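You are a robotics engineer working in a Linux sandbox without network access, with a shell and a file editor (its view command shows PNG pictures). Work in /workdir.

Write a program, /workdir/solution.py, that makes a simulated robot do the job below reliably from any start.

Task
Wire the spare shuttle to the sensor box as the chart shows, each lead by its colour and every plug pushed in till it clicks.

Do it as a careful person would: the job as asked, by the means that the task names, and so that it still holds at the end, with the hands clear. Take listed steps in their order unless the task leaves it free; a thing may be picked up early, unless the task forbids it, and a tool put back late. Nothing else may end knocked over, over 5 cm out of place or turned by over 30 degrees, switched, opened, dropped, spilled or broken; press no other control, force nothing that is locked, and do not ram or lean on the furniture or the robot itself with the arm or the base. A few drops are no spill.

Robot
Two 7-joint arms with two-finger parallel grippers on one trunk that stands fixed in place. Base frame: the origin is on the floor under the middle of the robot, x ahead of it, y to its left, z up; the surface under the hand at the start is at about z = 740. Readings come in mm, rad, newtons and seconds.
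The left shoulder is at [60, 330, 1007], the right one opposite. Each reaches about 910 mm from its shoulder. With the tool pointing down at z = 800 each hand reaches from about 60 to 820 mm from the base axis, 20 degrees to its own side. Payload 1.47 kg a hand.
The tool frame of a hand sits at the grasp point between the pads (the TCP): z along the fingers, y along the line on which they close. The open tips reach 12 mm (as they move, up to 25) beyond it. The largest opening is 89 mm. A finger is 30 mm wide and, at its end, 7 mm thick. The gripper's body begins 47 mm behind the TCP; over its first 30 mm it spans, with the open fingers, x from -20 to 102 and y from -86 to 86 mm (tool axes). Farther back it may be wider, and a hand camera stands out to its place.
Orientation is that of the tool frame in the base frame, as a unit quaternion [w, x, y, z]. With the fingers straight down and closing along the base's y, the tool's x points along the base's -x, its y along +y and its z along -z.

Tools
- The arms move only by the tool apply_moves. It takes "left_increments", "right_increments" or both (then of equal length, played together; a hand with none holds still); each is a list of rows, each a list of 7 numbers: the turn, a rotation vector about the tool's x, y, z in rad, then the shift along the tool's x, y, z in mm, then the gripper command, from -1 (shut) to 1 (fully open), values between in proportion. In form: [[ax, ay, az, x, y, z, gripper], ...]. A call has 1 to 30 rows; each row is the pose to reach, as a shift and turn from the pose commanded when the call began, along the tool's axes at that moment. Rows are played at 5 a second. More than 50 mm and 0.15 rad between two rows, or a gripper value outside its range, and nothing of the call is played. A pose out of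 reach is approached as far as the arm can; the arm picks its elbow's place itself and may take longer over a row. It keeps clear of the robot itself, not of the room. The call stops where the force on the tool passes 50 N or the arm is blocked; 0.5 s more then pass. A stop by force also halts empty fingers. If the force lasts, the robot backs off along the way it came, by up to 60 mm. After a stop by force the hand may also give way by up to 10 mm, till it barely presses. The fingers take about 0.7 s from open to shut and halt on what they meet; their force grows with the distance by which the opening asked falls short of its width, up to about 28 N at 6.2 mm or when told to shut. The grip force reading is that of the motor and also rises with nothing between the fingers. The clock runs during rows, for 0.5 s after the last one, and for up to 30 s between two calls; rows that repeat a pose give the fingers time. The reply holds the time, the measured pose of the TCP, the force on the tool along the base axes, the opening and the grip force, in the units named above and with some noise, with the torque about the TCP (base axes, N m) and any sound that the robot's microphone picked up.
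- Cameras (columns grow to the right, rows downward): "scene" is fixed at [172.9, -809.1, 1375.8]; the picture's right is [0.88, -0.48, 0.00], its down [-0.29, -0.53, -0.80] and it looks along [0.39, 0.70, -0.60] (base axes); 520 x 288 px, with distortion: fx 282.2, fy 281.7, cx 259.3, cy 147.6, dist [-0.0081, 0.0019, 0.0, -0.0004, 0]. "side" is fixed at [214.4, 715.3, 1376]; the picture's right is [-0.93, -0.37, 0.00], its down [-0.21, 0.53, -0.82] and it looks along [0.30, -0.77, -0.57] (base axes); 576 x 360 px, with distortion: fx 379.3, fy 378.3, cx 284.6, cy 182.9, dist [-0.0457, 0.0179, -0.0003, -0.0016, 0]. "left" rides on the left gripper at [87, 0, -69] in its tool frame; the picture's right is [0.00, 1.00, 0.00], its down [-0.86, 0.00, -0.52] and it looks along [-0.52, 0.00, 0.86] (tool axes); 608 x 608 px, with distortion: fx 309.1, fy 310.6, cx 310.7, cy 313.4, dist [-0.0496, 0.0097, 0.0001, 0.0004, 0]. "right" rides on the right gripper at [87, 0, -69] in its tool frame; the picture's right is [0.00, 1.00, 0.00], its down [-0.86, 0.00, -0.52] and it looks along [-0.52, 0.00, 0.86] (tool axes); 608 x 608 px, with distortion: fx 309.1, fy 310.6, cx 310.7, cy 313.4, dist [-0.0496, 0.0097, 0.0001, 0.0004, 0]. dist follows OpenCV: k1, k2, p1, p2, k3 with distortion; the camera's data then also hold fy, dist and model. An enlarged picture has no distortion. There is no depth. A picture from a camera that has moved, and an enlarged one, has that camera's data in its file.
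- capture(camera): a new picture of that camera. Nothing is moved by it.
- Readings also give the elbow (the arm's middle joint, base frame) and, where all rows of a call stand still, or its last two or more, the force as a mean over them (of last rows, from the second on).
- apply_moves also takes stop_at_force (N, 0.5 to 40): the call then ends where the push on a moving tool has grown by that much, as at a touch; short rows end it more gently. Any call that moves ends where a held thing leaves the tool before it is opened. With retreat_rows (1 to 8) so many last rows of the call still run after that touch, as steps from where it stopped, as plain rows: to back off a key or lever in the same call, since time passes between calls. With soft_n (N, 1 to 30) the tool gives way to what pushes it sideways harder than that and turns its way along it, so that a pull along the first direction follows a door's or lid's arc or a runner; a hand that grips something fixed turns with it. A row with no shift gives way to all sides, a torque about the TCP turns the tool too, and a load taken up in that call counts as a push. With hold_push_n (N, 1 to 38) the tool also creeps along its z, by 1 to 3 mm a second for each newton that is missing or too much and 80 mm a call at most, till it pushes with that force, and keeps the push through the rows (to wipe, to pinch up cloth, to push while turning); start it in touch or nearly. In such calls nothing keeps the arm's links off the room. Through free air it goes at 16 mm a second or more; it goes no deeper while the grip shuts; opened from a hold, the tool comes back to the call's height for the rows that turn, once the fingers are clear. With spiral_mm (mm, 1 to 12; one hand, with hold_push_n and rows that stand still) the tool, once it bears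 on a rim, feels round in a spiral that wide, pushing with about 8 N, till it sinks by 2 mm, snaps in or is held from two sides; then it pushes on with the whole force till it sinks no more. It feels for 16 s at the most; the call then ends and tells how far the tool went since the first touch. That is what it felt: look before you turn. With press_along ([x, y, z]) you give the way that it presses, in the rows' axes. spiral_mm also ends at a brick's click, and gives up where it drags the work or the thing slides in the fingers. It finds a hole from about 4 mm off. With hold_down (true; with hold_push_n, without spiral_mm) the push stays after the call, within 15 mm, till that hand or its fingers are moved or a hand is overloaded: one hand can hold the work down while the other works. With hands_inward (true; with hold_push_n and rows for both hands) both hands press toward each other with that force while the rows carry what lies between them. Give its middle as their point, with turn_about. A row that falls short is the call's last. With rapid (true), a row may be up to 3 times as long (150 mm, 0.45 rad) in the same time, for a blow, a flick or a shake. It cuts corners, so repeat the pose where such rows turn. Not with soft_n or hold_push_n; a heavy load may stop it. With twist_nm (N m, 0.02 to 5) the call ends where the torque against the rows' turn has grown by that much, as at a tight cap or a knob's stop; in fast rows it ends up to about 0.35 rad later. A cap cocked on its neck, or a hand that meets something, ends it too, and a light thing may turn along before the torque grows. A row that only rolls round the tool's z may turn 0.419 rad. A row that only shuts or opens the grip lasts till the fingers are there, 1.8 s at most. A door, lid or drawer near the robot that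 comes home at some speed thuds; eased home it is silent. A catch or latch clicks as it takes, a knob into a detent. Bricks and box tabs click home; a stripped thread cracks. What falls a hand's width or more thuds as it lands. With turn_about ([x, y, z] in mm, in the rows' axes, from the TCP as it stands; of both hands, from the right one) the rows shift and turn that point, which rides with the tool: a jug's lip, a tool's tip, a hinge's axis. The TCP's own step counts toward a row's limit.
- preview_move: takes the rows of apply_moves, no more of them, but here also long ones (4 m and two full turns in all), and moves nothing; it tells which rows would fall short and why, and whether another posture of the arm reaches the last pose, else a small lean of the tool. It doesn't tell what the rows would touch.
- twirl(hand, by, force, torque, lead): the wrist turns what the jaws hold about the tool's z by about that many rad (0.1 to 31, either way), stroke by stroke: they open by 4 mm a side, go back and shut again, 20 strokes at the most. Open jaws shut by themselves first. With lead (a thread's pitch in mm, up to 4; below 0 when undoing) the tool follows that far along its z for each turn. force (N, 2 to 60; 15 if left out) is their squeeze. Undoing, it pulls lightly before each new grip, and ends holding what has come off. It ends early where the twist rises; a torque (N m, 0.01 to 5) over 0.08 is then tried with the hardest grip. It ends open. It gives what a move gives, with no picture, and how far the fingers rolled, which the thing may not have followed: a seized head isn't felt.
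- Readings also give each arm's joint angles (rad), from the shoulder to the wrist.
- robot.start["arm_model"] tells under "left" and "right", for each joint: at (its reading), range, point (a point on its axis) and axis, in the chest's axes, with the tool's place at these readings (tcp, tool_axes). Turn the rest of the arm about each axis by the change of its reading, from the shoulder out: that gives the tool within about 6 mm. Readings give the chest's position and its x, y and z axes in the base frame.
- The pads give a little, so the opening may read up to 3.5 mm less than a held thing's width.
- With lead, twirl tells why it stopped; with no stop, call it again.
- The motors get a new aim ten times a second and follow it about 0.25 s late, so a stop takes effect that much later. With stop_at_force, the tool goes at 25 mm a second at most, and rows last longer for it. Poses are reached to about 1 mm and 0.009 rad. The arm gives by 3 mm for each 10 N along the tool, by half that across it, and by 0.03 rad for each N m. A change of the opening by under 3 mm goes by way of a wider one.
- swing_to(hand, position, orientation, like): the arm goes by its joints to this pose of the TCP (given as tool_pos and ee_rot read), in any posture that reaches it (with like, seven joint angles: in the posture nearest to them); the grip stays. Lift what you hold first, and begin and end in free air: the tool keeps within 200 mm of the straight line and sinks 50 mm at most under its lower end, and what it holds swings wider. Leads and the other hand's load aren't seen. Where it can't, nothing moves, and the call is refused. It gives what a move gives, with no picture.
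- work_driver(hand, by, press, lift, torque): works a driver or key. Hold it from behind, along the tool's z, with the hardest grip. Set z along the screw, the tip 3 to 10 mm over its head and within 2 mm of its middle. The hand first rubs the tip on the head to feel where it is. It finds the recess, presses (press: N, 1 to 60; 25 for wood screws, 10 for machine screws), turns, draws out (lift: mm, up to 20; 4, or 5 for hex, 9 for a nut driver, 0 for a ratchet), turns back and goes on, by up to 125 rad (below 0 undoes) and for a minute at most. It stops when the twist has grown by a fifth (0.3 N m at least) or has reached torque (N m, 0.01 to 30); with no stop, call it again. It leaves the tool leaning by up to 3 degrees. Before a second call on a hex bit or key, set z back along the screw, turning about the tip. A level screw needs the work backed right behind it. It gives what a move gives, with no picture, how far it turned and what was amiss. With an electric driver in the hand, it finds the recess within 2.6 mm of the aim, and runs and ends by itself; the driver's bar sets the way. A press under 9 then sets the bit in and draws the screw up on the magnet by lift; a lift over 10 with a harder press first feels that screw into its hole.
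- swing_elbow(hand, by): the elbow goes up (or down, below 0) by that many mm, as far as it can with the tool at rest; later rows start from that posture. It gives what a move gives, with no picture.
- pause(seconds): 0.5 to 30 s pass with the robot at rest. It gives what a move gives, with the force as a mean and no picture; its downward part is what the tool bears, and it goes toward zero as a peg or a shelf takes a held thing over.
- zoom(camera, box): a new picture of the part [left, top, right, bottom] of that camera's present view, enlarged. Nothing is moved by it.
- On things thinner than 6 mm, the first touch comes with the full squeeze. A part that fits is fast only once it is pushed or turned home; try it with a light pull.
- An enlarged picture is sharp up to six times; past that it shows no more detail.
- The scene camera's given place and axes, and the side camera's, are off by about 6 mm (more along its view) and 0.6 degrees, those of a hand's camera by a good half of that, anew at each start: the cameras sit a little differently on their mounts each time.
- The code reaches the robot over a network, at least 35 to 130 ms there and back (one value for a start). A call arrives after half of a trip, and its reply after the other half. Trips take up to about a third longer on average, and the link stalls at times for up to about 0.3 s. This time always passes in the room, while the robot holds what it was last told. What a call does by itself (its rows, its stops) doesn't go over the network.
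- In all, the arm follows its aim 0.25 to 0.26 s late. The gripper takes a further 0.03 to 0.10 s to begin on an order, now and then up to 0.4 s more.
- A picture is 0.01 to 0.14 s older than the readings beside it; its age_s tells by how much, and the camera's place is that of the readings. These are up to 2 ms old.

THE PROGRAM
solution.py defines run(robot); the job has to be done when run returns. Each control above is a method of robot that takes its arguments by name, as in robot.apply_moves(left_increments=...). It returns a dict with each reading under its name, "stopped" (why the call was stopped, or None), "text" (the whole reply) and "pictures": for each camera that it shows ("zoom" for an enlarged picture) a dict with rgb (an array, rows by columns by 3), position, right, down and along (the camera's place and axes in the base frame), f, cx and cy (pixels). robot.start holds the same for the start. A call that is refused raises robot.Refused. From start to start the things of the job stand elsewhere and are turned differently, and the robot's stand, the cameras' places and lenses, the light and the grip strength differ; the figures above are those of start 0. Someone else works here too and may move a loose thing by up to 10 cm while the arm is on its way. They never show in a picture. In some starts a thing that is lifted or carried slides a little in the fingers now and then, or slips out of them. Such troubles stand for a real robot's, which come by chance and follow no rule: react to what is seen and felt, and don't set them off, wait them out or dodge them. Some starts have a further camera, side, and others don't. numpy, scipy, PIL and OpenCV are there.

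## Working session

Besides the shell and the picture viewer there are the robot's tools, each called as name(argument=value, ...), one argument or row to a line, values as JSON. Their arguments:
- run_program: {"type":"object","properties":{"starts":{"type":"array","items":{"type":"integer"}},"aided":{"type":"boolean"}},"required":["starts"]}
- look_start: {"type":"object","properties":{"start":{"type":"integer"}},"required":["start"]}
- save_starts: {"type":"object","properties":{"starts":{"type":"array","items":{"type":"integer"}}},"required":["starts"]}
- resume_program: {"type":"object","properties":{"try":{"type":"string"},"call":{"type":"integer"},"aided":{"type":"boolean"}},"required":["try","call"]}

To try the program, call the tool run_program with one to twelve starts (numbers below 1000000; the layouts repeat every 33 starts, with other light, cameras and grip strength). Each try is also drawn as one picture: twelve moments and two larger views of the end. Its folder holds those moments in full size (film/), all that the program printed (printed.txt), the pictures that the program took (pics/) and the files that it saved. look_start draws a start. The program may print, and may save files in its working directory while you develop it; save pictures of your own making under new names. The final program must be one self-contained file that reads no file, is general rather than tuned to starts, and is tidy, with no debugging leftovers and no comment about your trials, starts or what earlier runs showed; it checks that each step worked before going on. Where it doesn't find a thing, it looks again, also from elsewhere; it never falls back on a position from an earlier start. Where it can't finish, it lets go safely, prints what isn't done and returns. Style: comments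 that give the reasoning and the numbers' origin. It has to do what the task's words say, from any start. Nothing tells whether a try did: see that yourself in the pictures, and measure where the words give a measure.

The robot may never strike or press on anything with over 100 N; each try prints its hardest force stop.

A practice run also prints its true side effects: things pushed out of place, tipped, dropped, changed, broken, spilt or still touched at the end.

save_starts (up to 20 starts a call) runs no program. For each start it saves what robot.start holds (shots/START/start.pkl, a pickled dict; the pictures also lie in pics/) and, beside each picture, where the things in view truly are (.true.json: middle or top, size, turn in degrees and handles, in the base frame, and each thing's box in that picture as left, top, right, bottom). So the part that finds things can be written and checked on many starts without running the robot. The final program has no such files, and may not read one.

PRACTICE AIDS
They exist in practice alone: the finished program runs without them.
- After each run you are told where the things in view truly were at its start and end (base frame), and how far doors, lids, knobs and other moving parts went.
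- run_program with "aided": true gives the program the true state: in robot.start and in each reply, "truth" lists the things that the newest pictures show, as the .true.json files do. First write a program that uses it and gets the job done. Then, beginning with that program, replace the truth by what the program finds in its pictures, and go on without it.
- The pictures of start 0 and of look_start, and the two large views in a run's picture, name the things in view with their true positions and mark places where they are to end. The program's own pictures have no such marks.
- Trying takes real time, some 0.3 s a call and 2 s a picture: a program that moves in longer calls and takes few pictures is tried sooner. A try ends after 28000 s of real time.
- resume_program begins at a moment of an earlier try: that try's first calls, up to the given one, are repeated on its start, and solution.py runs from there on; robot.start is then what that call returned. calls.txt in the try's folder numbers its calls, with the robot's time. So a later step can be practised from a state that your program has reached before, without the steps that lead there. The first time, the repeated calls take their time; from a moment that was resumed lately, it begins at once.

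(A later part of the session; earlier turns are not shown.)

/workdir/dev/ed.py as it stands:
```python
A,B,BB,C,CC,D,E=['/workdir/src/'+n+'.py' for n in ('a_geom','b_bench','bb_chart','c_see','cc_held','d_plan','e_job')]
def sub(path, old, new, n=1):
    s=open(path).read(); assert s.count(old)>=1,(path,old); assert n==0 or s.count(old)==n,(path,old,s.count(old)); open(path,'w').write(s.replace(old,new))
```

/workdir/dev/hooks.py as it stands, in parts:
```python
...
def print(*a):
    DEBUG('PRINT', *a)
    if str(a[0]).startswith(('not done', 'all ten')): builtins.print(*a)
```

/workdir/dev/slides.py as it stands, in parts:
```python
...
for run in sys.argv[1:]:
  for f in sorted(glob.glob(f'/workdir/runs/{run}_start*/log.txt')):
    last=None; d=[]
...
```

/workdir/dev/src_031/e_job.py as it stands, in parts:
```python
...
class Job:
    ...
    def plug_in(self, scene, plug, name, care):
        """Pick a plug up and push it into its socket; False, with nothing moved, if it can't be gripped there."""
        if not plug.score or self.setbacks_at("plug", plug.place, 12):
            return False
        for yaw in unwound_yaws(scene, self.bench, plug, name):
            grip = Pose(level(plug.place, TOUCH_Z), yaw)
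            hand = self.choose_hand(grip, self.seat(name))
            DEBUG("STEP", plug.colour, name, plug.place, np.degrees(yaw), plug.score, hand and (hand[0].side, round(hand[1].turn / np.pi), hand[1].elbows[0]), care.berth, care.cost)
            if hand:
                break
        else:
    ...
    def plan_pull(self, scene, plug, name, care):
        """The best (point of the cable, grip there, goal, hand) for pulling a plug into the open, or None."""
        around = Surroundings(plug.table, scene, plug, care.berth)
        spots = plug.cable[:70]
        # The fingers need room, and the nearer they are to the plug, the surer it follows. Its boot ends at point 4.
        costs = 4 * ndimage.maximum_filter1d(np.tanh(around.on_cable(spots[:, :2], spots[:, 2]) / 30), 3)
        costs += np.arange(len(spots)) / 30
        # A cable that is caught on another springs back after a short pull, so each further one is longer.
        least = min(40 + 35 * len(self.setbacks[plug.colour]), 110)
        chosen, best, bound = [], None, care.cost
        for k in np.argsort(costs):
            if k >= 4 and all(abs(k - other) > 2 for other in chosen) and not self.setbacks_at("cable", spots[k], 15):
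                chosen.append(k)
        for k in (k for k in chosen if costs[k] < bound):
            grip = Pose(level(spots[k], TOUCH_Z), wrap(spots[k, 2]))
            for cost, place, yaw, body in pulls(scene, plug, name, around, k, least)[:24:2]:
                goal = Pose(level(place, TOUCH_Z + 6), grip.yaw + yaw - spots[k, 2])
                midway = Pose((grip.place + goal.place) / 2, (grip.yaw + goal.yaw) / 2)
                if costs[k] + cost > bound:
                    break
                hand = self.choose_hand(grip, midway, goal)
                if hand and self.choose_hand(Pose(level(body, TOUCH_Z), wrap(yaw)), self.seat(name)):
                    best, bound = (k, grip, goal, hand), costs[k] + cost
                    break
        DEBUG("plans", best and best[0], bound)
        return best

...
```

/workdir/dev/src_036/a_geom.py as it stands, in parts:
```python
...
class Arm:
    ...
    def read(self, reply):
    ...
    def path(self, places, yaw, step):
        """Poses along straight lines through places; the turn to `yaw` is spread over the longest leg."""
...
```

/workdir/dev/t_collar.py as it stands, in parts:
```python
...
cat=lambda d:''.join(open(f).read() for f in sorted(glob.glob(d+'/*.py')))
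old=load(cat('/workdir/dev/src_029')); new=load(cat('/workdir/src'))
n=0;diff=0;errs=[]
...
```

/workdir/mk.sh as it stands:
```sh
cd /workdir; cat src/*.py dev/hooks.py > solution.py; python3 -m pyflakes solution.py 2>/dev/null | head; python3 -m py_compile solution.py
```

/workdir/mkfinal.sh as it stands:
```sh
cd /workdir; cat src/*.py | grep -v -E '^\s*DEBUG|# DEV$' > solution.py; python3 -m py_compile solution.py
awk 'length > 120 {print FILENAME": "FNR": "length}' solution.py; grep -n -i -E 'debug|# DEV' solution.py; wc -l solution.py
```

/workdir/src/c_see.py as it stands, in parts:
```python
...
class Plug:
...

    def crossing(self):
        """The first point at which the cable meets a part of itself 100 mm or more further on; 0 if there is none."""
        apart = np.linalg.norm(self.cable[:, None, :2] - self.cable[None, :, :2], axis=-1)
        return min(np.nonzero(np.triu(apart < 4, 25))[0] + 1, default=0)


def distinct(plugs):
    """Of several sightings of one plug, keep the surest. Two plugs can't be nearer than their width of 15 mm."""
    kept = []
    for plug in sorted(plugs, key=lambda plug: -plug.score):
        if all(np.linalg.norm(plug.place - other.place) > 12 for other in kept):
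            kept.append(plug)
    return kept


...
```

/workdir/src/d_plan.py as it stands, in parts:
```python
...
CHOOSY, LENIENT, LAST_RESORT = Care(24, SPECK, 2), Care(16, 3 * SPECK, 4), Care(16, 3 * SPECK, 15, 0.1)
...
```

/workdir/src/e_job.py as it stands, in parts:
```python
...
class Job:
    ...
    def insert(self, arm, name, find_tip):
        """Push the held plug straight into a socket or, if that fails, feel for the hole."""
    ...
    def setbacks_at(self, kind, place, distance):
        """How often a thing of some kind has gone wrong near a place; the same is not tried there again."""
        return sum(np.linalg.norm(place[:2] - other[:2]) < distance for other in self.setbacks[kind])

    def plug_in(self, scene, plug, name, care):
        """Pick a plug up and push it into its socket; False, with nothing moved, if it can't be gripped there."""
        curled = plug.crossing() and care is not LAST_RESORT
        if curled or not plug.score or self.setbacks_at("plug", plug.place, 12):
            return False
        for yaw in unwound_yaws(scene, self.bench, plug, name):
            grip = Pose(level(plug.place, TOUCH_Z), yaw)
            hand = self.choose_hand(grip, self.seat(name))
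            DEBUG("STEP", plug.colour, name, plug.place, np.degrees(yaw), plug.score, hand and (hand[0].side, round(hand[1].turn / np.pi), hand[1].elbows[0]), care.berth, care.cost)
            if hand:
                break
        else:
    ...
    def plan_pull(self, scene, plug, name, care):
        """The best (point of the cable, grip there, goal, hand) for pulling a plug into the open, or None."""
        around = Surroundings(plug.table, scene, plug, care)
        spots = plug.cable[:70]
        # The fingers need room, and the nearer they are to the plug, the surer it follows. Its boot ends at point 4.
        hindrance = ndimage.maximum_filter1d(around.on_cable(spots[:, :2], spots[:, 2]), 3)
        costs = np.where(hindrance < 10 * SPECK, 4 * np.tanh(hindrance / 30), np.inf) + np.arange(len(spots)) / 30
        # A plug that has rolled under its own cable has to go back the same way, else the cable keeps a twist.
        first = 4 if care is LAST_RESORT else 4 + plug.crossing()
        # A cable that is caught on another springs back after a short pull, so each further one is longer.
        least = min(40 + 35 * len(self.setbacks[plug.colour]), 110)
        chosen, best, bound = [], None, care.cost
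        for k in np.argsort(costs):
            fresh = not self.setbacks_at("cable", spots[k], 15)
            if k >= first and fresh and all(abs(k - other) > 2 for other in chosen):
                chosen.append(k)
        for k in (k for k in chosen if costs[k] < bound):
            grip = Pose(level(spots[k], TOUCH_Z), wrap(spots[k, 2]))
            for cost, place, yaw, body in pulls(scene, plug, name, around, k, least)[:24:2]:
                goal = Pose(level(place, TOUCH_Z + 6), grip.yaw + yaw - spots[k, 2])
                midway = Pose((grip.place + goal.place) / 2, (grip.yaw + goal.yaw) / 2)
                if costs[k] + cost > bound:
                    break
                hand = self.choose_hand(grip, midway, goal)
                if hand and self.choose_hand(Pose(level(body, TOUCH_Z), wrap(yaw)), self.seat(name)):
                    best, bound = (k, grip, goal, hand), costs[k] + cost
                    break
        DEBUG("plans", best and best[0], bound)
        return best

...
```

View /tmp/g.png

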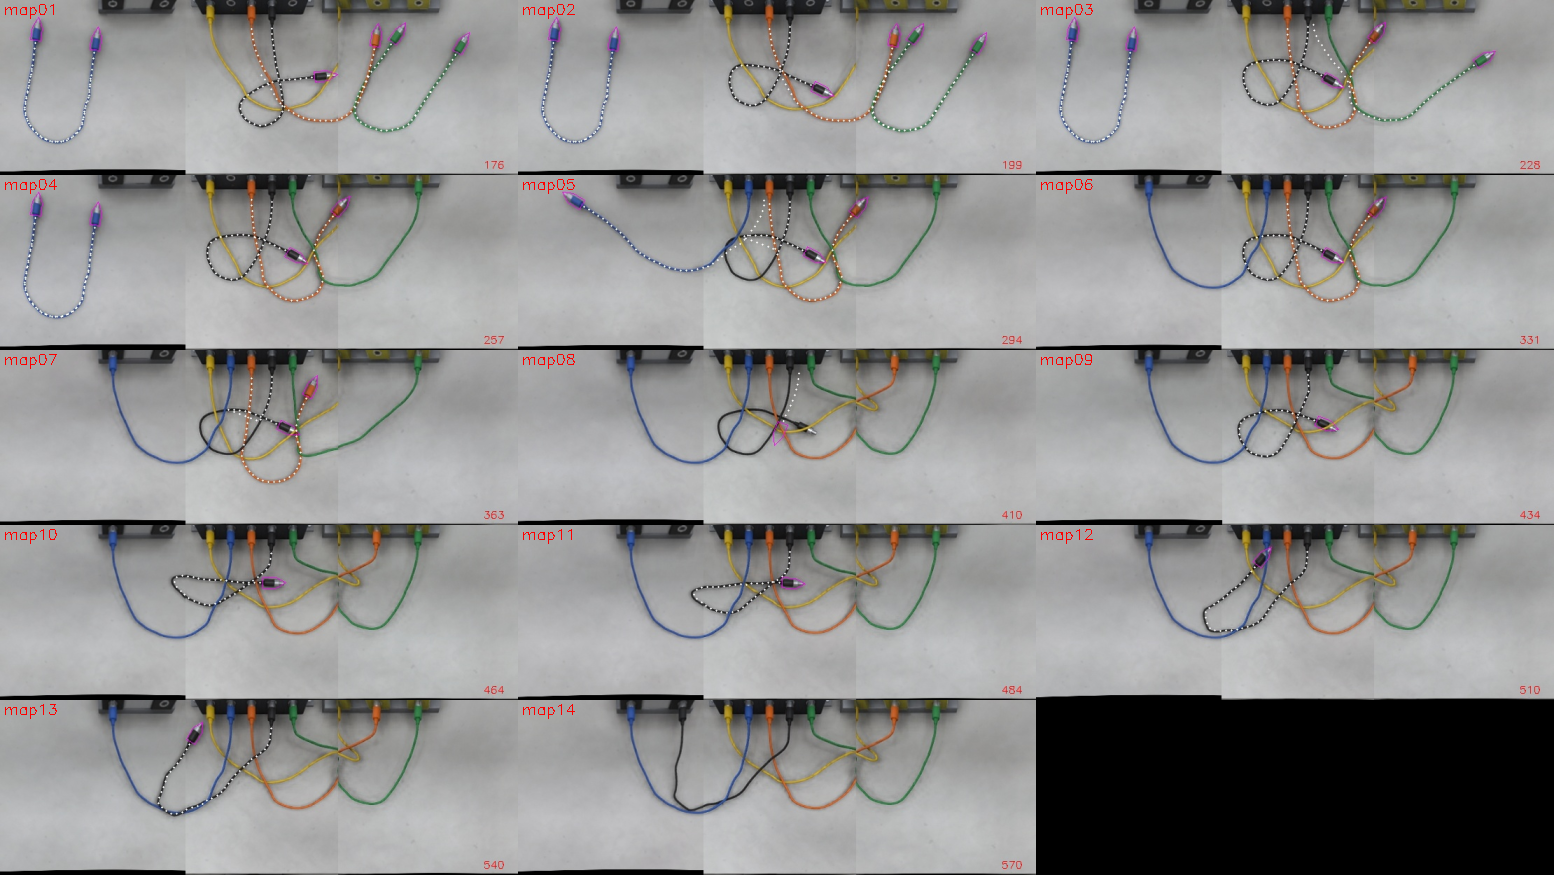

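```bash
cd /workdir && cat > /tmp/e7.py <<'EOF'
import sys,re; sys.path.insert(0,'/workdir/dev')
from ed import *
s=open(C).read()
a=s.index("\n    def crossing("); b=s.index("\n\ndef distinct(")
open(C,'w').write(s[:a]+s[b:])
sub(E, '''        curled = plug.crossing() and care is not LAST_RESORT
        if curled or not plug.score or''', '''        if not plug.score or''')
sub(E, '''        # A plug that has rolled under its own cable has to go back the same way, else the cable keeps a twist.
        first = 4 if care is LAST_RESORT else 4 + plug.crossing()
''', '')
sub(E, '''            fresh = not self.setbacks_at("cable", spots[k], 15)
            if k >= first and fresh and all(abs(k - other) > 2 for other in chosen):
''', '''            if k >= 4 and all(abs(k - other) > 2 for other in chosen) and not self.setbacks_at("cable", spots[k], 15):
''')
EOF
python3 /tmp/e7.py && sh mk.sh && diff -ru dev/src_031 src | grep '^[+-]' | cut -c1-150; rm -rf dev/src_041; cp -r src dev/src_041; python3 -c "print([(s,s%33) for s in range(116,150)])"
```

```text
--- dev/src_031/a_geom.py	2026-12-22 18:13:02.498046583 +0000
+++ src/a_geom.py	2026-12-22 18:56:32.951295873 +0000
+MAP_Z = PLUG_Z - 2  # maps are drawn at a height between a lying plug's and a cable's
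+MAPPED_LENGTH = 1.15 * CABLE_LENGTH  # from a socket: what is off the table looks longer on a map
--- dev/src_031/c_see.py	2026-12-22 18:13:02.497695252 +0000
+++ src/c_see.py	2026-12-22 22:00:02.248894530 +0000
-        grid = np.dstack([self.points, np.full(self.points.shape[:2], PLUG_Z - 2)])
+        grid = np.dstack([self.points, np.full(self.points.shape[:2], MAP_Z)])
-        run = self.trace(colour, self.bench.point(50, ALONG_ROW[socket])[:2], self.bench.yaw)[::-1] + [0, 0, np.pi]
+        # The seated plug's boot is off the table: the map shows it where the line of sight goes on to.
+        boot, eye = self.bench.point(42, ALONG_ROW[socket]), self.view.place
+        start = eye + (boot - eye) * (eye[2] - MAP_Z) / (eye[2] - SOCKET_Z)
+        run = self.trace(colour, start[:2], self.bench.yaw, MAPPED_LENGTH)[::-1] + [0, 0, np.pi]
-    def trace(self, colour, place, yaw):
+    def trace(self, colour, place, yaw, length=CABLE_LENGTH - 20):
-        run = [place]
-        while 4 * len(run) < CABLE_LENGTH - 20 and self.at(self.seen, place[None])[0] > 0.5:
+        run, unseen = [place], 0
+        while 4 * len(run) < length and unseen < 12:  # it may cut a fixture's corner, which isn't mapped
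+            unseen = 0 if self.at(self.seen, place[None])[0] > 0.5 else unseen + 1
+        # What follows the last sight of the colour is only a guess, and may be the run of another cable.
+        run = run[:1 + max(np.flatnonzero(self.at(own, np.array(run)) > 0.3), default=0)]
-            return np.array([[*place, yaw]])
+            return np.array([[*run[0], yaw]])
--- dev/src_031/d_plan.py	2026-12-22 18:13:02.497963483 +0000
+++ src/d_plan.py	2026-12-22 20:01:53.257692052 +0000
+        # The two traces join where they are nearest and head the same way, which at a crossing only one branch does.
+        far = far[np.argmin(gap(far[:, :2], near[-1:, :2]) + 30 * np.abs(wrap(far[:, 2] - near[-1, 2]))):]
-        if hidden < 25 and 4 * (len(near) + hidden + len(far)) < CABLE_LENGTH:
+        if hidden < 25 and 4 * (len(near) + hidden + len(far)) < MAPPED_LENGTH + 20:
-    """How choosy a step is: the berth given to tall things, the hindrance put up with and the dearest pull."""
-    berth: float
-    stray: float
-    cost: float
+    """How choosy a step is."""
+    berth: float  # how far off tall things have to be
+    stray: float  # the hindrance on a plug that is put up with
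+    cost: float  # that of the dearest pull
+    neighbours: float = 1.0  # how much other cables on the table count against a grip on a cable
-# edges and a cable may lie across the plug's pin or tail. Last, any pull will do that keeps off the fixtures.
-CHOOSY, LENIENT, LAST_RESORT = Care(24, SPECK, 2), Care(16, 3 * SPECK, 4), Care(16, 3 * SPECK, 9)
+# edges and a cable may lie across the plug's pin or tail. Last, almost any pull will do, even with a second
+# cable in the fingers: a wired one springs back afterwards, and so the two get apart.
+CHOOSY, LENIENT, LAST_RESORT = Care(24, SPECK, 2), Care(16, 3 * SPECK, 4), Care(16, 3 * SPECK, 15, 0.1)
-    Things that are `tall` (plugs, cables off the table) have to be `berth` mm off, or they could get caught."""
+    Things that are `tall` (plugs, cables off the table) have to be a berth off, or they could get caught."""
-    def __init__(self, table, scene, plug, berth):
-        self.table, self.bench, self.berth = table, table.bench, berth
+    def __init__(self, table, scene, plug, care):
+        self.table, self.bench, self.berth, self.neighbours = table, table.bench, care.berth, care.neighbours
-        return (np.maximum(unseen - 15, 0) + self.area(self.foreign, place, yaw, (-18, 18, 0, self.berth - 6))
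+        return (np.maximum(unseen - 15, 0)
+                + self.area(self.foreign, place, yaw, (-18, 18, 0, self.berth - 6)) * self.neighbours
+    def opening_for_cable(self, place, yaw):
+        """The opening at which the 7 mm thick finger tips best find bare table on either side of a cable."""
+        things = np.max([self.own, self.foreign, self.tall], axis=0)
+        return min((18, 12, 26, 34), key=lambda opening: max(
+            self.area(things, place, yaw, (-15, 15, opening / 2, opening / 2 + 7)), SPECK))
+
-        hindered = Surroundings(plug.table, scene, plug, CHOOSY.berth).on_plug(plug.place, plug.yaw) > SPECK
+        hindered = Surroundings(plug.table, scene, plug, CHOOSY).on_plug(plug.place, plug.yaw) > SPECK
-    The costs are weights of judgement: about 2 for what takes another pull, 9 for meeting a fixture."""
+    The costs are weights of judgement: about 2 for what takes another pull."""
-    costs += 9 * ~bench.admits(HAND_BODY, route, route_yaws).all(0)
+    costs[~bench.admits(HAND_BODY, route, route_yaws).all(0)] = np.inf
--- dev/src_031/e_job.py	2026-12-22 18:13:02.497991963 +0000
+++ src/e_job.py	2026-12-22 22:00:02.259041617 +0000
-        # The sockets that have clicked, and those of them that may be the source of an unexplained pop.
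+        # The sockets that have clicked, and those of them that were tugged or may be the source of a pop.
-        around = Surroundings(table, scene, plug, care.berth)
+        around = Surroundings(table, scene, plug, care)
-        around = Surroundings(plug.table, scene, plug, care.berth)
+        around = Surroundings(plug.table, scene, plug, care)
-        costs = 4 * ndimage.maximum_filter1d(np.tanh(around.on_cable(spots[:, :2], spots[:, 2]) / 30), 3)
-        costs += np.arange(len(spots)) / 30
+        hindrance = ndimage.maximum_filter1d(around.on_cable(spots[:, :2], spots[:, 2]), 3)
+        costs = np.where(hindrance < 10 * SPECK, 4 * np.tanh(hindrance / 30), np.inf) + np.arange(len(spots)) / 30
-            hindrance = Surroundings(table, scene, plug, care.berth).on_cable(run[:, :2], run[:, 2])
+            around = Surroundings(table, scene, plug, care)
+            hindrance = around.on_cable(run[:, :2], run[:, 2])
-            self.descend(arm, run[best, :2], grip.yaw + wrap(run[best, 2] - grip.yaw), 18, 0.7)
+            place, yaw = run[best, :2], grip.yaw + wrap(run[best, 2] - grip.yaw)
+            opening = around.opening_for_cable(place, yaw)
+            # A wired cable that gets between the fingers too is tugged, which can draw its plugs out a little.
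+            self.doubtful |= {socket for socket, colour in scene.filled.items() if colour != plug.colour
+                              and around.area(table.layers[colour], place, yaw, (-15, 15, 0, opening / 2)) > SPECK}
+            self.descend(arm, place, yaw, opening, 0.7)
-            DEBUG("cable width", arm.width)
+            DEBUG("cable width", arm.width, opening, self.doubtful)
-        """Grip a plug in its socket and push it, in case it was the one that popped."""
+        """Grip a plug in its socket and push it, in case it has come loose."""
[(116, 17), (117, 18), (118, 19), (119, 20), (120, 21), (121, 22), (122, 23), (123, 24), (124, 25), (125, 26), (126, 27), (127, 28), (128, 29), (129, 30), (130, 31), (131, 32), (132, 0), (133, 1), (134, 2), (135, 3), (136, 4), (137, 5), (138, 6), (139, 7), (140, 8), (141, 9), (142, 10), (143, 11), (144, 12), (145, 13), (146, 14), (147, 15), (148, 16), (149, 17)]
```

run_program(
  starts=[116,117,118,119,120,121,122,123,124,125,126,127],
)

```text
start 116: the program ran to its end; ended at 748 s after 426 calls; force stops 0; side effects: none; picture: runs/041_start116/film.png
truly, at the start (base frame, mm): yellow lead middle [490.0, 176.0, 743.0]; yellow plug middle [602.0, 279.0, 747.0], turned -72.0 degrees; yellow plug middle [641.0, 157.0, 747.0], turned -72.0 degrees; blue lead middle [452.0, 448.0, 743.0]; blue plug middle [560.0, 555.0, 747.0], turned -70.0 degrees; blue plug middle [603.0, 435.0, 747.0], turned -70.0 degrees; orange lead middle [414.0, 47.0, 743.0]; orange plug middle [571.0, 99.0, 747.0], turned -111.0 degrees; orange plug middle [525.0, -20.0, 747.0], turned -111.0 degrees; black lead middle [344.0, 151.0, 738.0]; black plug middle [451.0, 260.0, 747.0], turned -70.0 degrees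; black plug middle [495.0, 140.0, 748.0], turned -69.0 degrees; green lead middle [396.0, -258.0, 743.0]; green plug middle [508.0, -156.0, 747.0], turned -72.0 degrees; green plug middle [547.0, -277.0, 747.0], turned -72.0 degrees
truly, at the end (base frame, mm): yellow lead middle [546.0, 64.0, 759.0]; yellow plug middle [669.0, 200.0, 780.0], turned -90.0 degrees; yellow plug middle [669.0, -75.0, 780.0], turned -90.0 degrees; blue lead middle [544.0, 290.0, 759.0]; blue plug middle [669.0, 420.0, 780.0], turned -90.0 degrees; blue plug middle [669.0, 160.0, 780.0], turned -90.0 degrees; orange lead middle [551.0, -37.0, 758.0]; orange plug middle [669.0, 120.0, 780.0], turned -90.0 degrees; orange plug middle [669.0, -155.0, 780.0], turned -90.0 degrees; black lead middle [542.0, 194.0, 757.0]; black plug middle [669.0, 320.0, 780.0], turned -90.0 degrees; black plug middle [669.0, 80.0, 780.0], turned -90.0 degrees; green lead middle [546.0, -99.0, 757.0]; green plug middle [669.0, 40.0, 780.0], turned -90.0 degrees; green plug middle [669.0, -235.0, 780.0], turned -90.0 degrees
all ten plugs are in

start 117: the program ran to its end; ended at 767 s after 452 calls; force stops 0; side effects: none; picture: runs/041_start117/film.png
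truly, at the start (base frame, mm): yellow lead middle [481.0, -9.0, 743.0]; yellow plug middle [552.0, 125.0, 747.0], turned -53.0 degrees; yellow plug middle [630.0, 24.0, 747.0], turned -53.0 degrees; blue lead middle [367.0, 439.0, 741.0]; blue plug middle [516.0, 463.0, 747.0], turned -105.0 degrees; blue plug middle [483.0, 339.0, 747.0], turned -104.0 degrees; orange lead middle [363.0, 65.0, 741.0]; orange plug middle [514.0, 68.0, 748.0], turned -115.0 degrees; orange plug middle [464.0, -50.0, 748.0], turned -113.0 degrees; black lead middle [446.0, 312.0, 744.0]; black plug middle [599.0, 292.0, 747.0], turned -123.0 degrees; black plug middle [527.0, 186.0, 747.0], turned -125.0 degrees; green lead middle [492.0, -174.0, 743.0]; green plug middle [634.0, -120.0, 747.0], turned -94.0 degrees; green plug middle [626.0, -247.0, 747.0], turned -94.0 degrees
truly, at the end (base frame, mm): yellow lead middle [546.0, 10.0, 757.0]; yellow plug middle [669.0, 150.0, 780.0], turned -89.0 degrees; yellow plug middle [669.0, -125.0, 780.0], turned -90.0 degrees; blue lead middle [544.0, 238.0, 759.0]; blue plug middle [669.0, 370.0, 780.0], turned -90.0 degrees; blue plug middle [669.0, 110.0, 780.0], turned -90.0 degrees; orange lead middle [546.0, -66.0, 758.0]; orange plug middle [669.0, 70.0, 780.0], turned -90.0 degrees; orange plug middle [669.0, -205.0, 780.0], turned -91.0 degrees; black lead middle [541.0, 149.0, 759.0]; black plug middle [669.0, 270.0, 780.0], turned -90.0 degrees; black plug middle [669.0, 30.0, 780.0], turned -90.0 degrees; green lead middle [547.0, -145.0, 759.0]; green plug middle [669.0, -10.0, 780.0], turned -90.0 degrees; green plug middle [669.0, -285.0, 780.0], turned -90.0 degrees
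all ten plugs are in

start 118: the program ran to its end; ended at 932 s after 599 calls; force stops 0; side effects: none; picture: runs/041_start118/film.png
truly, at the start (base frame, mm): yellow lead middle [425.0, 35.0, 744.0]; yellow plug middle [570.0, 81.0, 747.0], turned -97.0 degrees; yellow plug middle [554.0, -47.0, 747.0], turned -97.0 degrees; blue lead middle [378.0, 165.0, 743.0]; blue plug middle [452.0, 297.0, 747.0], turned -57.0 degrees; blue plug middle [528.0, 194.0, 747.0], turned -58.0 degrees; orange lead middle [443.0, -116.0, 743.0]; orange plug middle [594.0, -99.0, 747.0], turned -108.0 degrees; orange plug middle [554.0, -220.0, 747.0], turned -108.0 degrees; black lead middle [439.0, 184.0, 744.0]; black plug middle [576.0, 251.0, 747.0], turned -89.0 degrees; black plug middle [578.0, 124.0, 747.0], turned -86.0 degrees; green lead middle [338.0, -291.0, 742.0]; green plug middle [483.0, -244.0, 747.0], turned -96.0 degrees; green plug middle [469.0, -370.0, 747.0], turned -96.0 degrees
truly, at the end (base frame, mm): yellow lead middle [496.0, -38.0, 758.0]; yellow plug middle [619.0, 100.0, 780.0], turned -90.0 degrees; yellow plug middle [620.0, -175.0, 780.0], turned -90.0 degrees; blue lead middle [496.0, 177.0, 758.0]; blue plug middle [619.0, 320.0, 780.0], turned -90.0 degrees; blue plug middle [619.0, 60.0, 780.0], turned -90.0 degrees; orange lead middle [499.0, -130.0, 758.0]; orange plug middle [619.0, 20.0, 780.0], turned -89.0 degrees; orange plug middle [620.0, -255.0, 780.0], turned -90.0 degrees; black lead middle [495.0, 123.0, 762.0]; black plug middle [619.0, 220.0, 780.0], turned -90.0 degrees; black plug middle [619.0, -20.0, 780.0], turned -90.0 degrees; green lead middle [503.0, -173.0, 761.0]; green plug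 middle [619.0, -60.0, 780.0], turned -90.0 degrees; green plug middle [620.0, -334.0, 780.0], turned -91.0 degrees
all ten plugs are in

start 119: the program ran to its end; ended at 686 s after 398 calls; force stops 0; side effects: none; picture: runs/041_start119/film.png
truly, at the start (base frame, mm): yellow lead middle [381.0, 105.0, 744.0]; yellow plug middle [520.0, 187.0, 747.0], turned -78.0 degrees; yellow plug middle [516.0, 56.0, 747.0], turned -83.0 degrees; blue lead middle [281.0, 333.0, 742.0]; blue plug middle [431.0, 358.0, 747.0], turned -105.0 degrees; blue plug middle [395.0, 229.0, 748.0], turned -107.0 degrees; orange lead middle [336.0, -172.0, 743.0]; orange plug middle [451.0, -74.0, 747.0], turned -74.0 degrees; orange plug middle [487.0, -197.0, 747.0], turned -74.0 degrees; black lead middle [387.0, 245.0, 743.0]; black plug middle [542.0, 253.0, 747.0], turned -110.0 degrees; black plug middle [486.0, 129.0, 747.0], turned -111.0 degrees; green lead middle [331.0, -313.0, 743.0]; green plug middle [474.0, -257.0, 747.0], turned -94.0 degrees; green plug middle [464.0, -384.0, 747.0], turned -95.0 degrees
truly, at the end (base frame, mm): yellow lead middle [446.0, -36.0, 758.0]; yellow plug middle [569.0, 100.0, 780.0], turned -90.0 degrees; yellow plug middle [569.0, -175.0, 780.0], turned -90.0 degrees; blue lead middle [445.0, 190.0, 757.0]; blue plug middle [569.0, 320.0, 780.0], turned -90.0 degrees; blue plug middle [569.0, 60.0, 780.0], turned -90.0 degrees; orange lead middle [447.0, -117.0, 757.0]; orange plug middle [569.0, 20.0, 780.0], turned -90.0 degrees; orange plug middle [569.0, -255.0, 780.0], turned -90.0 degrees; black lead middle [455.0, 122.0, 773.0]; black plug middle [569.0, -20.0, 780.0], turned -90.0 degrees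; black plug middle [569.0, 220.0, 780.0], turned -90.0 degrees; green lead middle [446.0, -197.0, 758.0]; green plug middle [569.0, -60.0, 780.0], turned -90.0 degrees; green plug middle [569.0, -335.0, 780.0], turned -90.0 degrees
all ten plugs are in

start 120: the program ran to its end; ended at 908 s after 517 calls; force stops 0; side effects: none; picture: runs/041_start120/film.png
truly, at the start (base frame, mm): yellow lead middle [362.0, 9.0, 743.0]; yellow plug middle [510.0, 46.0, 747.0], turned -101.0 degrees; yellow plug middle [485.0, -80.0, 747.0], turned -101.0 degrees; blue lead middle [278.0, 374.0, 742.0]; blue plug middle [430.0, 379.0, 747.0], turned -113.0 degrees; blue plug middle [380.0, 262.0, 747.0], turned -113.0 degrees; orange lead middle [287.0, -30.0, 744.0]; orange plug middle [387.0, 88.0, 747.0], turned -63.0 degrees; orange plug middle [436.0, -30.0, 748.0], turned -63.0 degrees; black lead middle [400.0, 209.0, 745.0]; black plug middle [510.0, 308.0, 747.0], turned -72.0 degrees; black plug middle [549.0, 186.0, 747.0], turned -72.0 degrees; green lead middle [396.0, -321.0, 743.0]; green plug middle [535.0, -260.0, 747.0], turned -91.0 degrees; green plug middle [532.0, -388.0, 747.0], turned -91.0 degrees
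truly, at the end (base frame, mm): yellow lead middle [447.0, 14.0, 757.0]; yellow plug middle [569.0, 150.0, 780.0], turned -90.0 degrees; yellow plug middle [569.0, -125.0, 780.0], turned -91.0 degrees; blue lead middle [444.0, 238.0, 759.0]; blue plug middle [569.0, 370.0, 780.0], turned -90.0 degrees; blue plug middle [569.0, 110.0, 780.0], turned -90.0 degrees; orange lead middle [446.0, -67.0, 758.0]; orange plug middle [569.0, 70.0, 780.0], turned -90.0 degrees; orange plug middle [569.0, -205.0, 780.0], turned -90.0 degrees; black lead middle [442.0, 153.0, 758.0]; black plug middle [569.0, 270.0, 779.0], turned -89.0 degrees; black plug middle [569.0, 30.0, 780.0], turned -91.0 degrees; green lead middle [446.0, -145.0, 759.0]; green plug middle [569.0, -10.0, 780.0], turned -90.0 degrees; green plug middle [569.0, -285.0, 780.0], turned -90.0 degrees
all ten plugs are in

start 121: the program ran to its end; ended at 736 s after 418 calls; force stops 0; side effects: none; picture: runs/041_start121/film.png
truly, at the start (base frame, mm): yellow lead middle [460.0, 114.0, 744.0]; yellow plug middle [597.0, 170.0, 747.0], turned -95.0 degrees; yellow plug middle [598.0, 42.0, 748.0], turned -90.0 degrees; blue lead middle [423.0, 434.0, 743.0]; blue plug middle [575.0, 448.0, 747.0], turned -109.0 degrees; blue plug middle [532.0, 328.0, 747.0], turned -109.0 degrees; orange lead middle [478.0, -9.0, 744.0]; orange plug middle [629.0, -7.0, 747.0], turned -115.0 degrees; orange plug middle [577.0, -125.0, 747.0], turned -114.0 degrees; black lead middle [405.0, 213.0, 744.0]; black plug middle [556.0, 260.0, 747.0], turned -96.0 degrees; black plug middle [527.0, 130.0, 747.0], turned -96.0 degrees; green lead middle [469.0, -242.0, 743.0]; green plug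 middle [620.0, -261.0, 747.0], turned -122.0 degrees; green plug middle [553.0, -370.0, 747.0], turned -122.0 degrees
truly, at the end (base frame, mm): yellow lead middle [548.0, -44.0, 757.0]; yellow plug middle [669.0, 100.0, 780.0], turned -90.0 degrees; yellow plug middle [669.0, -175.0, 780.0], turned -91.0 degrees; blue lead middle [544.0, 188.0, 759.0]; blue plug middle [669.0, 320.0, 780.0], turned -90.0 degrees; blue plug middle [669.0, 60.0, 780.0], turned -90.0 degrees; orange lead middle [550.0, -101.0, 760.0]; orange plug middle [669.0, 20.0, 780.0], turned -90.0 degrees; orange plug middle [670.0, -255.0, 780.0], turned -90.0 degrees; black lead middle [541.0, 97.0, 759.0]; black plug middle [669.0, 220.0, 780.0], turned -90.0 degrees; black plug middle [669.0, -20.0, 780.0], turned -90.0 degrees; green lead middle [546.0, -197.0, 759.0]; green plug middle [669.0, -60.0, 780.0], turned -90.0 degrees; green plug middle [670.0, -335.0, 780.0], turned -90.0 degrees
all ten plugs are in

start 122: the program ran to its end; ended at 806 s after 463 calls; force stops 0; side effects: none; picture: runs/041_start122/film.png
truly, at the start (base frame, mm): yellow lead middle [455.0, -65.0, 743.0]; yellow plug middle [592.0, 1.0, 747.0], turned -89.0 degrees; yellow plug middle [594.0, -127.0, 747.0], turned -89.0 degrees; blue lead middle [318.0, 378.0, 741.0]; blue plug middle [461.0, 428.0, 747.0], turned -95.0 degrees; blue plug middle [450.0, 303.0, 747.0], turned -95.0 degrees; orange lead middle [445.0, -134.0, 745.0]; orange plug middle [570.0, -52.0, 747.0], turned -83.0 degrees; orange plug middle [586.0, -179.0, 747.0], turned -83.0 degrees; black lead middle [362.0, 178.0, 743.0]; black plug middle [510.0, 147.0, 747.0], turned -127.0 degrees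; black plug middle [434.0, 44.0, 747.0], turned -127.0 degrees; green lead middle [397.0, -286.0, 743.0]; green plug middle [513.0, -187.0, 747.0], turned -74.0 degrees; green plug middle [547.0, -310.0, 747.0], turned -74.0 degrees
truly, at the end (base frame, mm): yellow lead middle [498.0, -33.0, 758.0]; yellow plug middle [619.0, 100.0, 780.0], turned -90.0 degrees; yellow plug middle [620.0, -175.0, 780.0], turned -90.0 degrees; blue lead middle [494.0, 187.0, 758.0]; blue plug middle [619.0, 320.0, 780.0], turned -90.0 degrees; blue plug middle [619.0, 60.0, 780.0], turned -90.0 degrees; orange lead middle [499.0, -119.0, 757.0]; orange plug middle [619.0, 20.0, 780.0], turned -90.0 degrees; orange plug middle [620.0, -255.0, 780.0], turned -90.0 degrees; black lead middle [491.0, 108.0, 759.0]; black plug middle [619.0, 220.0, 780.0], turned -90.0 degrees; black plug middle [619.0, -20.0, 780.0], turned -90.0 degrees; green lead middle [496.0, -198.0, 758.0]; green plug middle [619.0, -60.0, 780.0], turned -90.0 degrees; green plug middle [620.0, -335.0, 780.0], turned -90.0 degrees
all ten plugs are in

start 123: the program ran to its end; ended at 737 s after 435 calls; force stops 0; side effects: none; picture: runs/041_start123/film.png
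truly, at the start (base frame, mm): yellow lead middle [407.0, 39.0, 743.0]; yellow plug middle [522.0, 135.0, 747.0], turned -76.0 degrees; yellow plug middle [559.0, 10.0, 747.0], turned -76.0 degrees; blue lead middle [379.0, 273.0, 743.0]; blue plug middle [531.0, 266.0, 747.0], turned -118.0 degrees; blue plug middle [472.0, 154.0, 747.0], turned -116.0 degrees; orange lead middle [386.0, -141.0, 743.0]; orange plug middle [538.0, -149.0, 747.0], turned -118.0 degrees; orange plug middle [477.0, -262.0, 747.0], turned -118.0 degrees; black lead middle [360.0, 193.0, 744.0]; black plug middle [513.0, 205.0, 747.0], turned -110.0 degrees; black plug middle [464.0, 82.0, 748.0], turned -111.0 degrees; green lead middle [392.0, -462.0, 743.0]; green plug middle [483.0, -340.0, 747.0], turned -62.0 degrees; green plug middle [544.0, -452.0, 747.0], turned -62.0 degrees
truly, at the end (base frame, mm): yellow lead middle [497.0, -90.0, 758.0]; yellow plug middle [619.0, 50.0, 780.0], turned -90.0 degrees; yellow plug middle [619.0, -225.0, 780.0], turned -90.0 degrees; blue lead middle [494.0, 138.0, 758.0]; blue plug middle [619.0, 270.0, 780.0], turned -90.0 degrees; blue plug middle [619.0, 10.0, 780.0], turned -90.0 degrees; orange lead middle [497.0, -159.0, 758.0]; orange plug middle [619.0, -30.0, 780.0], turned -90.0 degrees; orange plug middle [619.0, -305.0, 780.0], turned -90.0 degrees; black lead middle [491.0, 53.0, 757.0]; black plug middle [619.0, 170.0, 780.0], turned -90.0 degrees; black plug middle [619.0, -70.0, 780.0], turned -90.0 degrees; green lead middle [496.0, -248.0, 759.0]; green plug middle [619.0, -110.0, 780.0], turned -90.0 degrees; green plug middle [619.0, -385.0, 780.0], turned -90.0 degrees
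all ten plugs are in

start 124: the program ran to its end; ended at 710 s after 413 calls; force stops 0; side effects: none; picture: runs/041_start124/film.png
truly, at the start (base frame, mm): yellow lead middle [439.0, 41.0, 743.0]; yellow plug middle [579.0, 97.0, 747.0], turned -93.0 degrees; yellow plug middle [573.0, -33.0, 747.0], turned -89.0 degrees; blue lead middle [352.0, 303.0, 739.0]; blue plug middle [501.0, 331.0, 747.0], turned -104.0 degrees; blue plug middle [470.0, 208.0, 747.0], turned -104.0 degrees; orange lead middle [445.0, -104.0, 744.0]; orange plug middle [529.0, 21.0, 748.0], turned -63.0 degrees; orange plug middle [610.0, -118.0, 747.0], turned -74.0 degrees; black lead middle [375.0, 38.0, 742.0]; black plug middle [464.0, 143.0, 747.0], turned -69.0 degrees; black plug middle [533.0, 55.0, 747.0], turned -65.0 degrees; green lead middle [394.0, -263.0, 743.0]; green plug middle [546.0, -261.0, 747.0], turned -114.0 degrees; green plug middle [493.0, -378.0, 747.0], turned -114.0 degrees
truly, at the end (base frame, mm): yellow lead middle [547.0, -38.0, 758.0]; yellow plug middle [669.0, 100.0, 780.0], turned -90.0 degrees; yellow plug middle [670.0, -175.0, 780.0], turned -90.0 degrees; blue lead middle [544.0, 189.0, 759.0]; blue plug middle [669.0, 320.0, 780.0], turned -90.0 degrees; blue plug middle [669.0, 60.0, 780.0], turned -90.0 degrees; orange lead middle [547.0, -119.0, 757.0]; orange plug middle [669.0, 20.0, 780.0], turned -89.0 degrees; orange plug middle [670.0, -255.0, 780.0], turned -90.0 degrees; black lead middle [541.0, 99.0, 758.0]; black plug middle [669.0, 220.0, 780.0], turned -90.0 degrees; black plug middle [669.0, -20.0, 780.0], turned -90.0 degrees; green lead middle [546.0, -194.0, 759.0]; green plug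 middle [669.0, -60.0, 780.0], turned -90.0 degrees; green plug middle [670.0, -335.0, 780.0], turned -90.0 degrees
all ten plugs are in

start 125: the program ran to its end; ended at 758 s after 436 calls; force stops 0; side effects: none; picture: runs/041_start125/film.png
truly, at the start (base frame, mm): yellow lead middle [411.0, 178.0, 743.0]; yellow plug middle [553.0, 223.0, 747.0], turned -105.0 degrees; yellow plug middle [540.0, 93.0, 747.0], turned -96.0 degrees; blue lead middle [288.0, 350.0, 743.0]; blue plug middle [399.0, 424.0, 747.0], turned -91.0 degrees; blue plug middle [448.0, 300.0, 747.0], turned -88.0 degrees; orange lead middle [397.0, -11.0, 743.0]; orange plug middle [549.0, -7.0, 747.0], turned -113.0 degrees; orange plug middle [498.0, -124.0, 747.0], turned -113.0 degrees; black lead middle [360.0, 335.0, 743.0]; black plug middle [513.0, 328.0, 747.0], turned -113.0 degrees; black plug middle [451.0, 210.0, 748.0], turned -123.0 degrees; green lead middle [418.0, -375.0, 743.0]; green plug middle [516.0, -259.0, 747.0], turned -65.0 degrees; green plug middle [570.0, -375.0, 747.0], turned -65.0 degrees; wiring chart middle [763.0, 179.0, 899.0], turned -90.0 degrees
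truly, at the end (base frame, mm): yellow lead middle [446.0, 13.0, 758.0]; yellow plug middle [569.0, 150.0, 780.0], turned -90.0 degrees; yellow plug middle [569.0, -125.0, 780.0], turned -90.0 degrees; blue lead middle [445.0, 237.0, 764.0]; blue plug middle [569.0, 370.0, 780.0], turned -90.0 degrees; blue plug middle [569.0, 110.0, 780.0], turned -90.0 degrees; orange lead middle [447.0, -69.0, 757.0]; orange plug middle [569.0, 70.0, 780.0], turned -90.0 degrees; orange plug middle [569.0, -205.0, 780.0], turned -90.0 degrees; black lead middle [453.0, 140.0, 763.0]; black plug middle [569.0, 270.0, 780.0], turned -90.0 degrees; black plug middle [569.0, 30.0, 780.0], turned -90.0 degrees; green lead middle [446.0, -146.0, 759.0]; green plug middle [569.0, -10.0, 780.0], turned -90.0 degrees; green plug middle [569.0, -285.0, 780.0], turned -90.0 degrees
all ten plugs are in

start 126: the program ran to its end; ended at 740 s after 441 calls; force stops 0; side effects: none; picture: runs/041_start126/film.png
truly, at the start (base frame, mm): yellow lead middle [462.0, -125.0, 743.0]; yellow plug middle [613.0, -108.0, 747.0], turned -108.0 degrees; yellow plug middle [572.0, -229.0, 747.0], turned -108.0 degrees; blue lead middle [479.0, 94.0, 743.0]; blue plug middle [556.0, 223.0, 747.0], turned -58.0 degrees; blue plug middle [635.0, 111.0, 747.0], turned -60.0 degrees; orange lead middle [510.0, -179.0, 744.0]; orange plug middle [655.0, -184.0, 747.0], turned -112.0 degrees; orange plug middle [608.0, -303.0, 747.0], turned -112.0 degrees; black lead middle [489.0, 106.0, 746.0]; black plug middle [633.0, 164.0, 747.0], turned -88.0 degrees; black plug middle [621.0, 33.0, 747.0], turned -93.0 degrees; green lead middle [353.0, -355.0, 739.0]; green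 plug middle [460.0, -247.0, 747.0], turned -70.0 degrees; green plug middle [504.0, -366.0, 747.0], turned -70.0 degrees
truly, at the end (base frame, mm): yellow lead middle [547.0, -135.0, 756.0]; yellow plug middle [669.0, 0.0, 780.0], turned -90.0 degrees; yellow plug middle [670.0, -275.0, 780.0], turned -90.0 degrees; blue lead middle [546.0, 77.0, 758.0]; blue plug middle [669.0, 220.0, 780.0], turned -90.0 degrees; blue plug middle [670.0, -40.0, 780.0], turned -90.0 degrees; orange lead middle [547.0, -211.0, 758.0]; orange plug middle [669.0, -80.0, 780.0], turned -90.0 degrees; orange plug middle [670.0, -355.0, 780.0], turned -90.0 degrees; black lead middle [545.0, 21.0, 761.0]; black plug middle [669.0, 120.0, 780.0], turned -90.0 degrees; black plug middle [670.0, -120.0, 780.0], turned -90.0 degrees; green lead middle [546.0, -297.0, 759.0]; green plug middle [670.0, -160.0, 780.0], turned -90.0 degrees; green plug middle [670.0, -435.0, 780.0], turned -89.0 degrees
all ten plugs are in

start 127: the program ran to its end; ended at 648 s after 382 calls; force stops 0; side effects: none; picture: runs/041_start127/film.png
truly, at the start (base frame, mm): yellow lead middle [403.0, 77.0, 744.0]; yellow plug middle [546.0, 128.0, 747.0], turned -93.0 degrees; yellow plug middle [535.0, 0.0, 747.0], turned -97.0 degrees; blue lead middle [446.0, 434.0, 743.0]; blue plug middle [572.0, 519.0, 747.0], turned -81.0 degrees; blue plug middle [593.0, 393.0, 747.0], turned -81.0 degrees; orange lead middle [424.0, 39.0, 743.0]; orange plug middle [580.0, 74.0, 747.0], turned -100.0 degrees; orange plug middle [537.0, -50.0, 747.0], turned -99.0 degrees; black lead middle [369.0, 309.0, 743.0]; black plug middle [521.0, 317.0, 747.0], turned -112.0 degrees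; black plug middle [473.0, 198.0, 747.0], turned -112.0 degrees; green lead middle [351.0, -317.0, 743.0]; green plug middle [463.0, -214.0, 747.0], turned -72.0 degrees; green plug middle [502.0, -335.0, 747.0], turned -72.0 degrees
truly, at the end (base frame, mm): yellow lead middle [498.0, 1.0, 757.0]; yellow plug middle [619.0, 150.0, 780.0], turned -90.0 degrees; yellow plug middle [619.0, -125.0, 780.0], turned -90.0 degrees; blue lead middle [494.0, 239.0, 759.0]; blue plug middle [619.0, 370.0, 780.0], turned -90.0 degrees; blue plug middle [619.0, 110.0, 780.0], turned -90.0 degrees; orange lead middle [498.0, -56.0, 759.0]; orange plug middle [619.0, 70.0, 780.0], turned -90.0 degrees; orange plug middle [619.0, -205.0, 780.0], turned -90.0 degrees; black lead middle [491.0, 149.0, 758.0]; black plug middle [619.0, 270.0, 780.0], turned -90.0 degrees; black plug middle [619.0, 30.0, 780.0], turned -90.0 degrees; green lead middle [496.0, -144.0, 759.0]; green plug middle [619.0, -10.0, 780.0], turned -90.0 degrees; green plug middle [619.0, -285.0, 779.0], turned -90.0 degrees
all ten plugs are in
```

```bash
cd /workdir; grep -H "PRINT\|NOTE\|HEARD" runs/041_start*/log.txt | grep -v "chart:\|all ten" | sed 's#runs/041_##; s#/log.txt##' | cut -c1-170; grep -h "chart:" runs/041_start*/log.txt | sed 's/^[^]]*] //' | sort | uniq -c; grep -H "cable width" runs/041_start*/log.txt | grep -v " 18 set()" | sed 's#runs/041_##; s#/log.txt##'; sh mkfinal.sh; python3 -m pyflakes solution.py; grep -n -i -E "start [0-9]|trial|\btry [0-9]|open\(|pickle|truth" solution.py
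```

```text
start117:[243 t400] PRINT the fingers met something 7 mm above the table; looking again
start118:[424 t687] PRINT the black plug is no longer where it was seen; looking again
start118:[455 t726] PRINT the black plug is no longer where it was seen; looking again
start118:[486 t765] PRINT the black plug is no longer where it was seen; looking again
start118:[517 t805] PRINT the black plug is no longer where it was seen; looking again
start120:[294 t493] PRINT the fingers met something 9 mm above the table; looking again
start120:[421 t737] PRINT the plug did not click into 2; looking again
start124:[168 t263] NOTE stop call stopped in row 6 (left hand): it sank and bears again, or is held from two sides; the commanded pose is now th
     12 PRINT chart: yellow 1 - HOME SENSOR, blue 2 - VALVE OUT, orange 3 - PART SENSOR, black 4 - VALVE BACK, green 5 - END SENSOR
1463 solution.py
python3.13: No module named pyflakes
```

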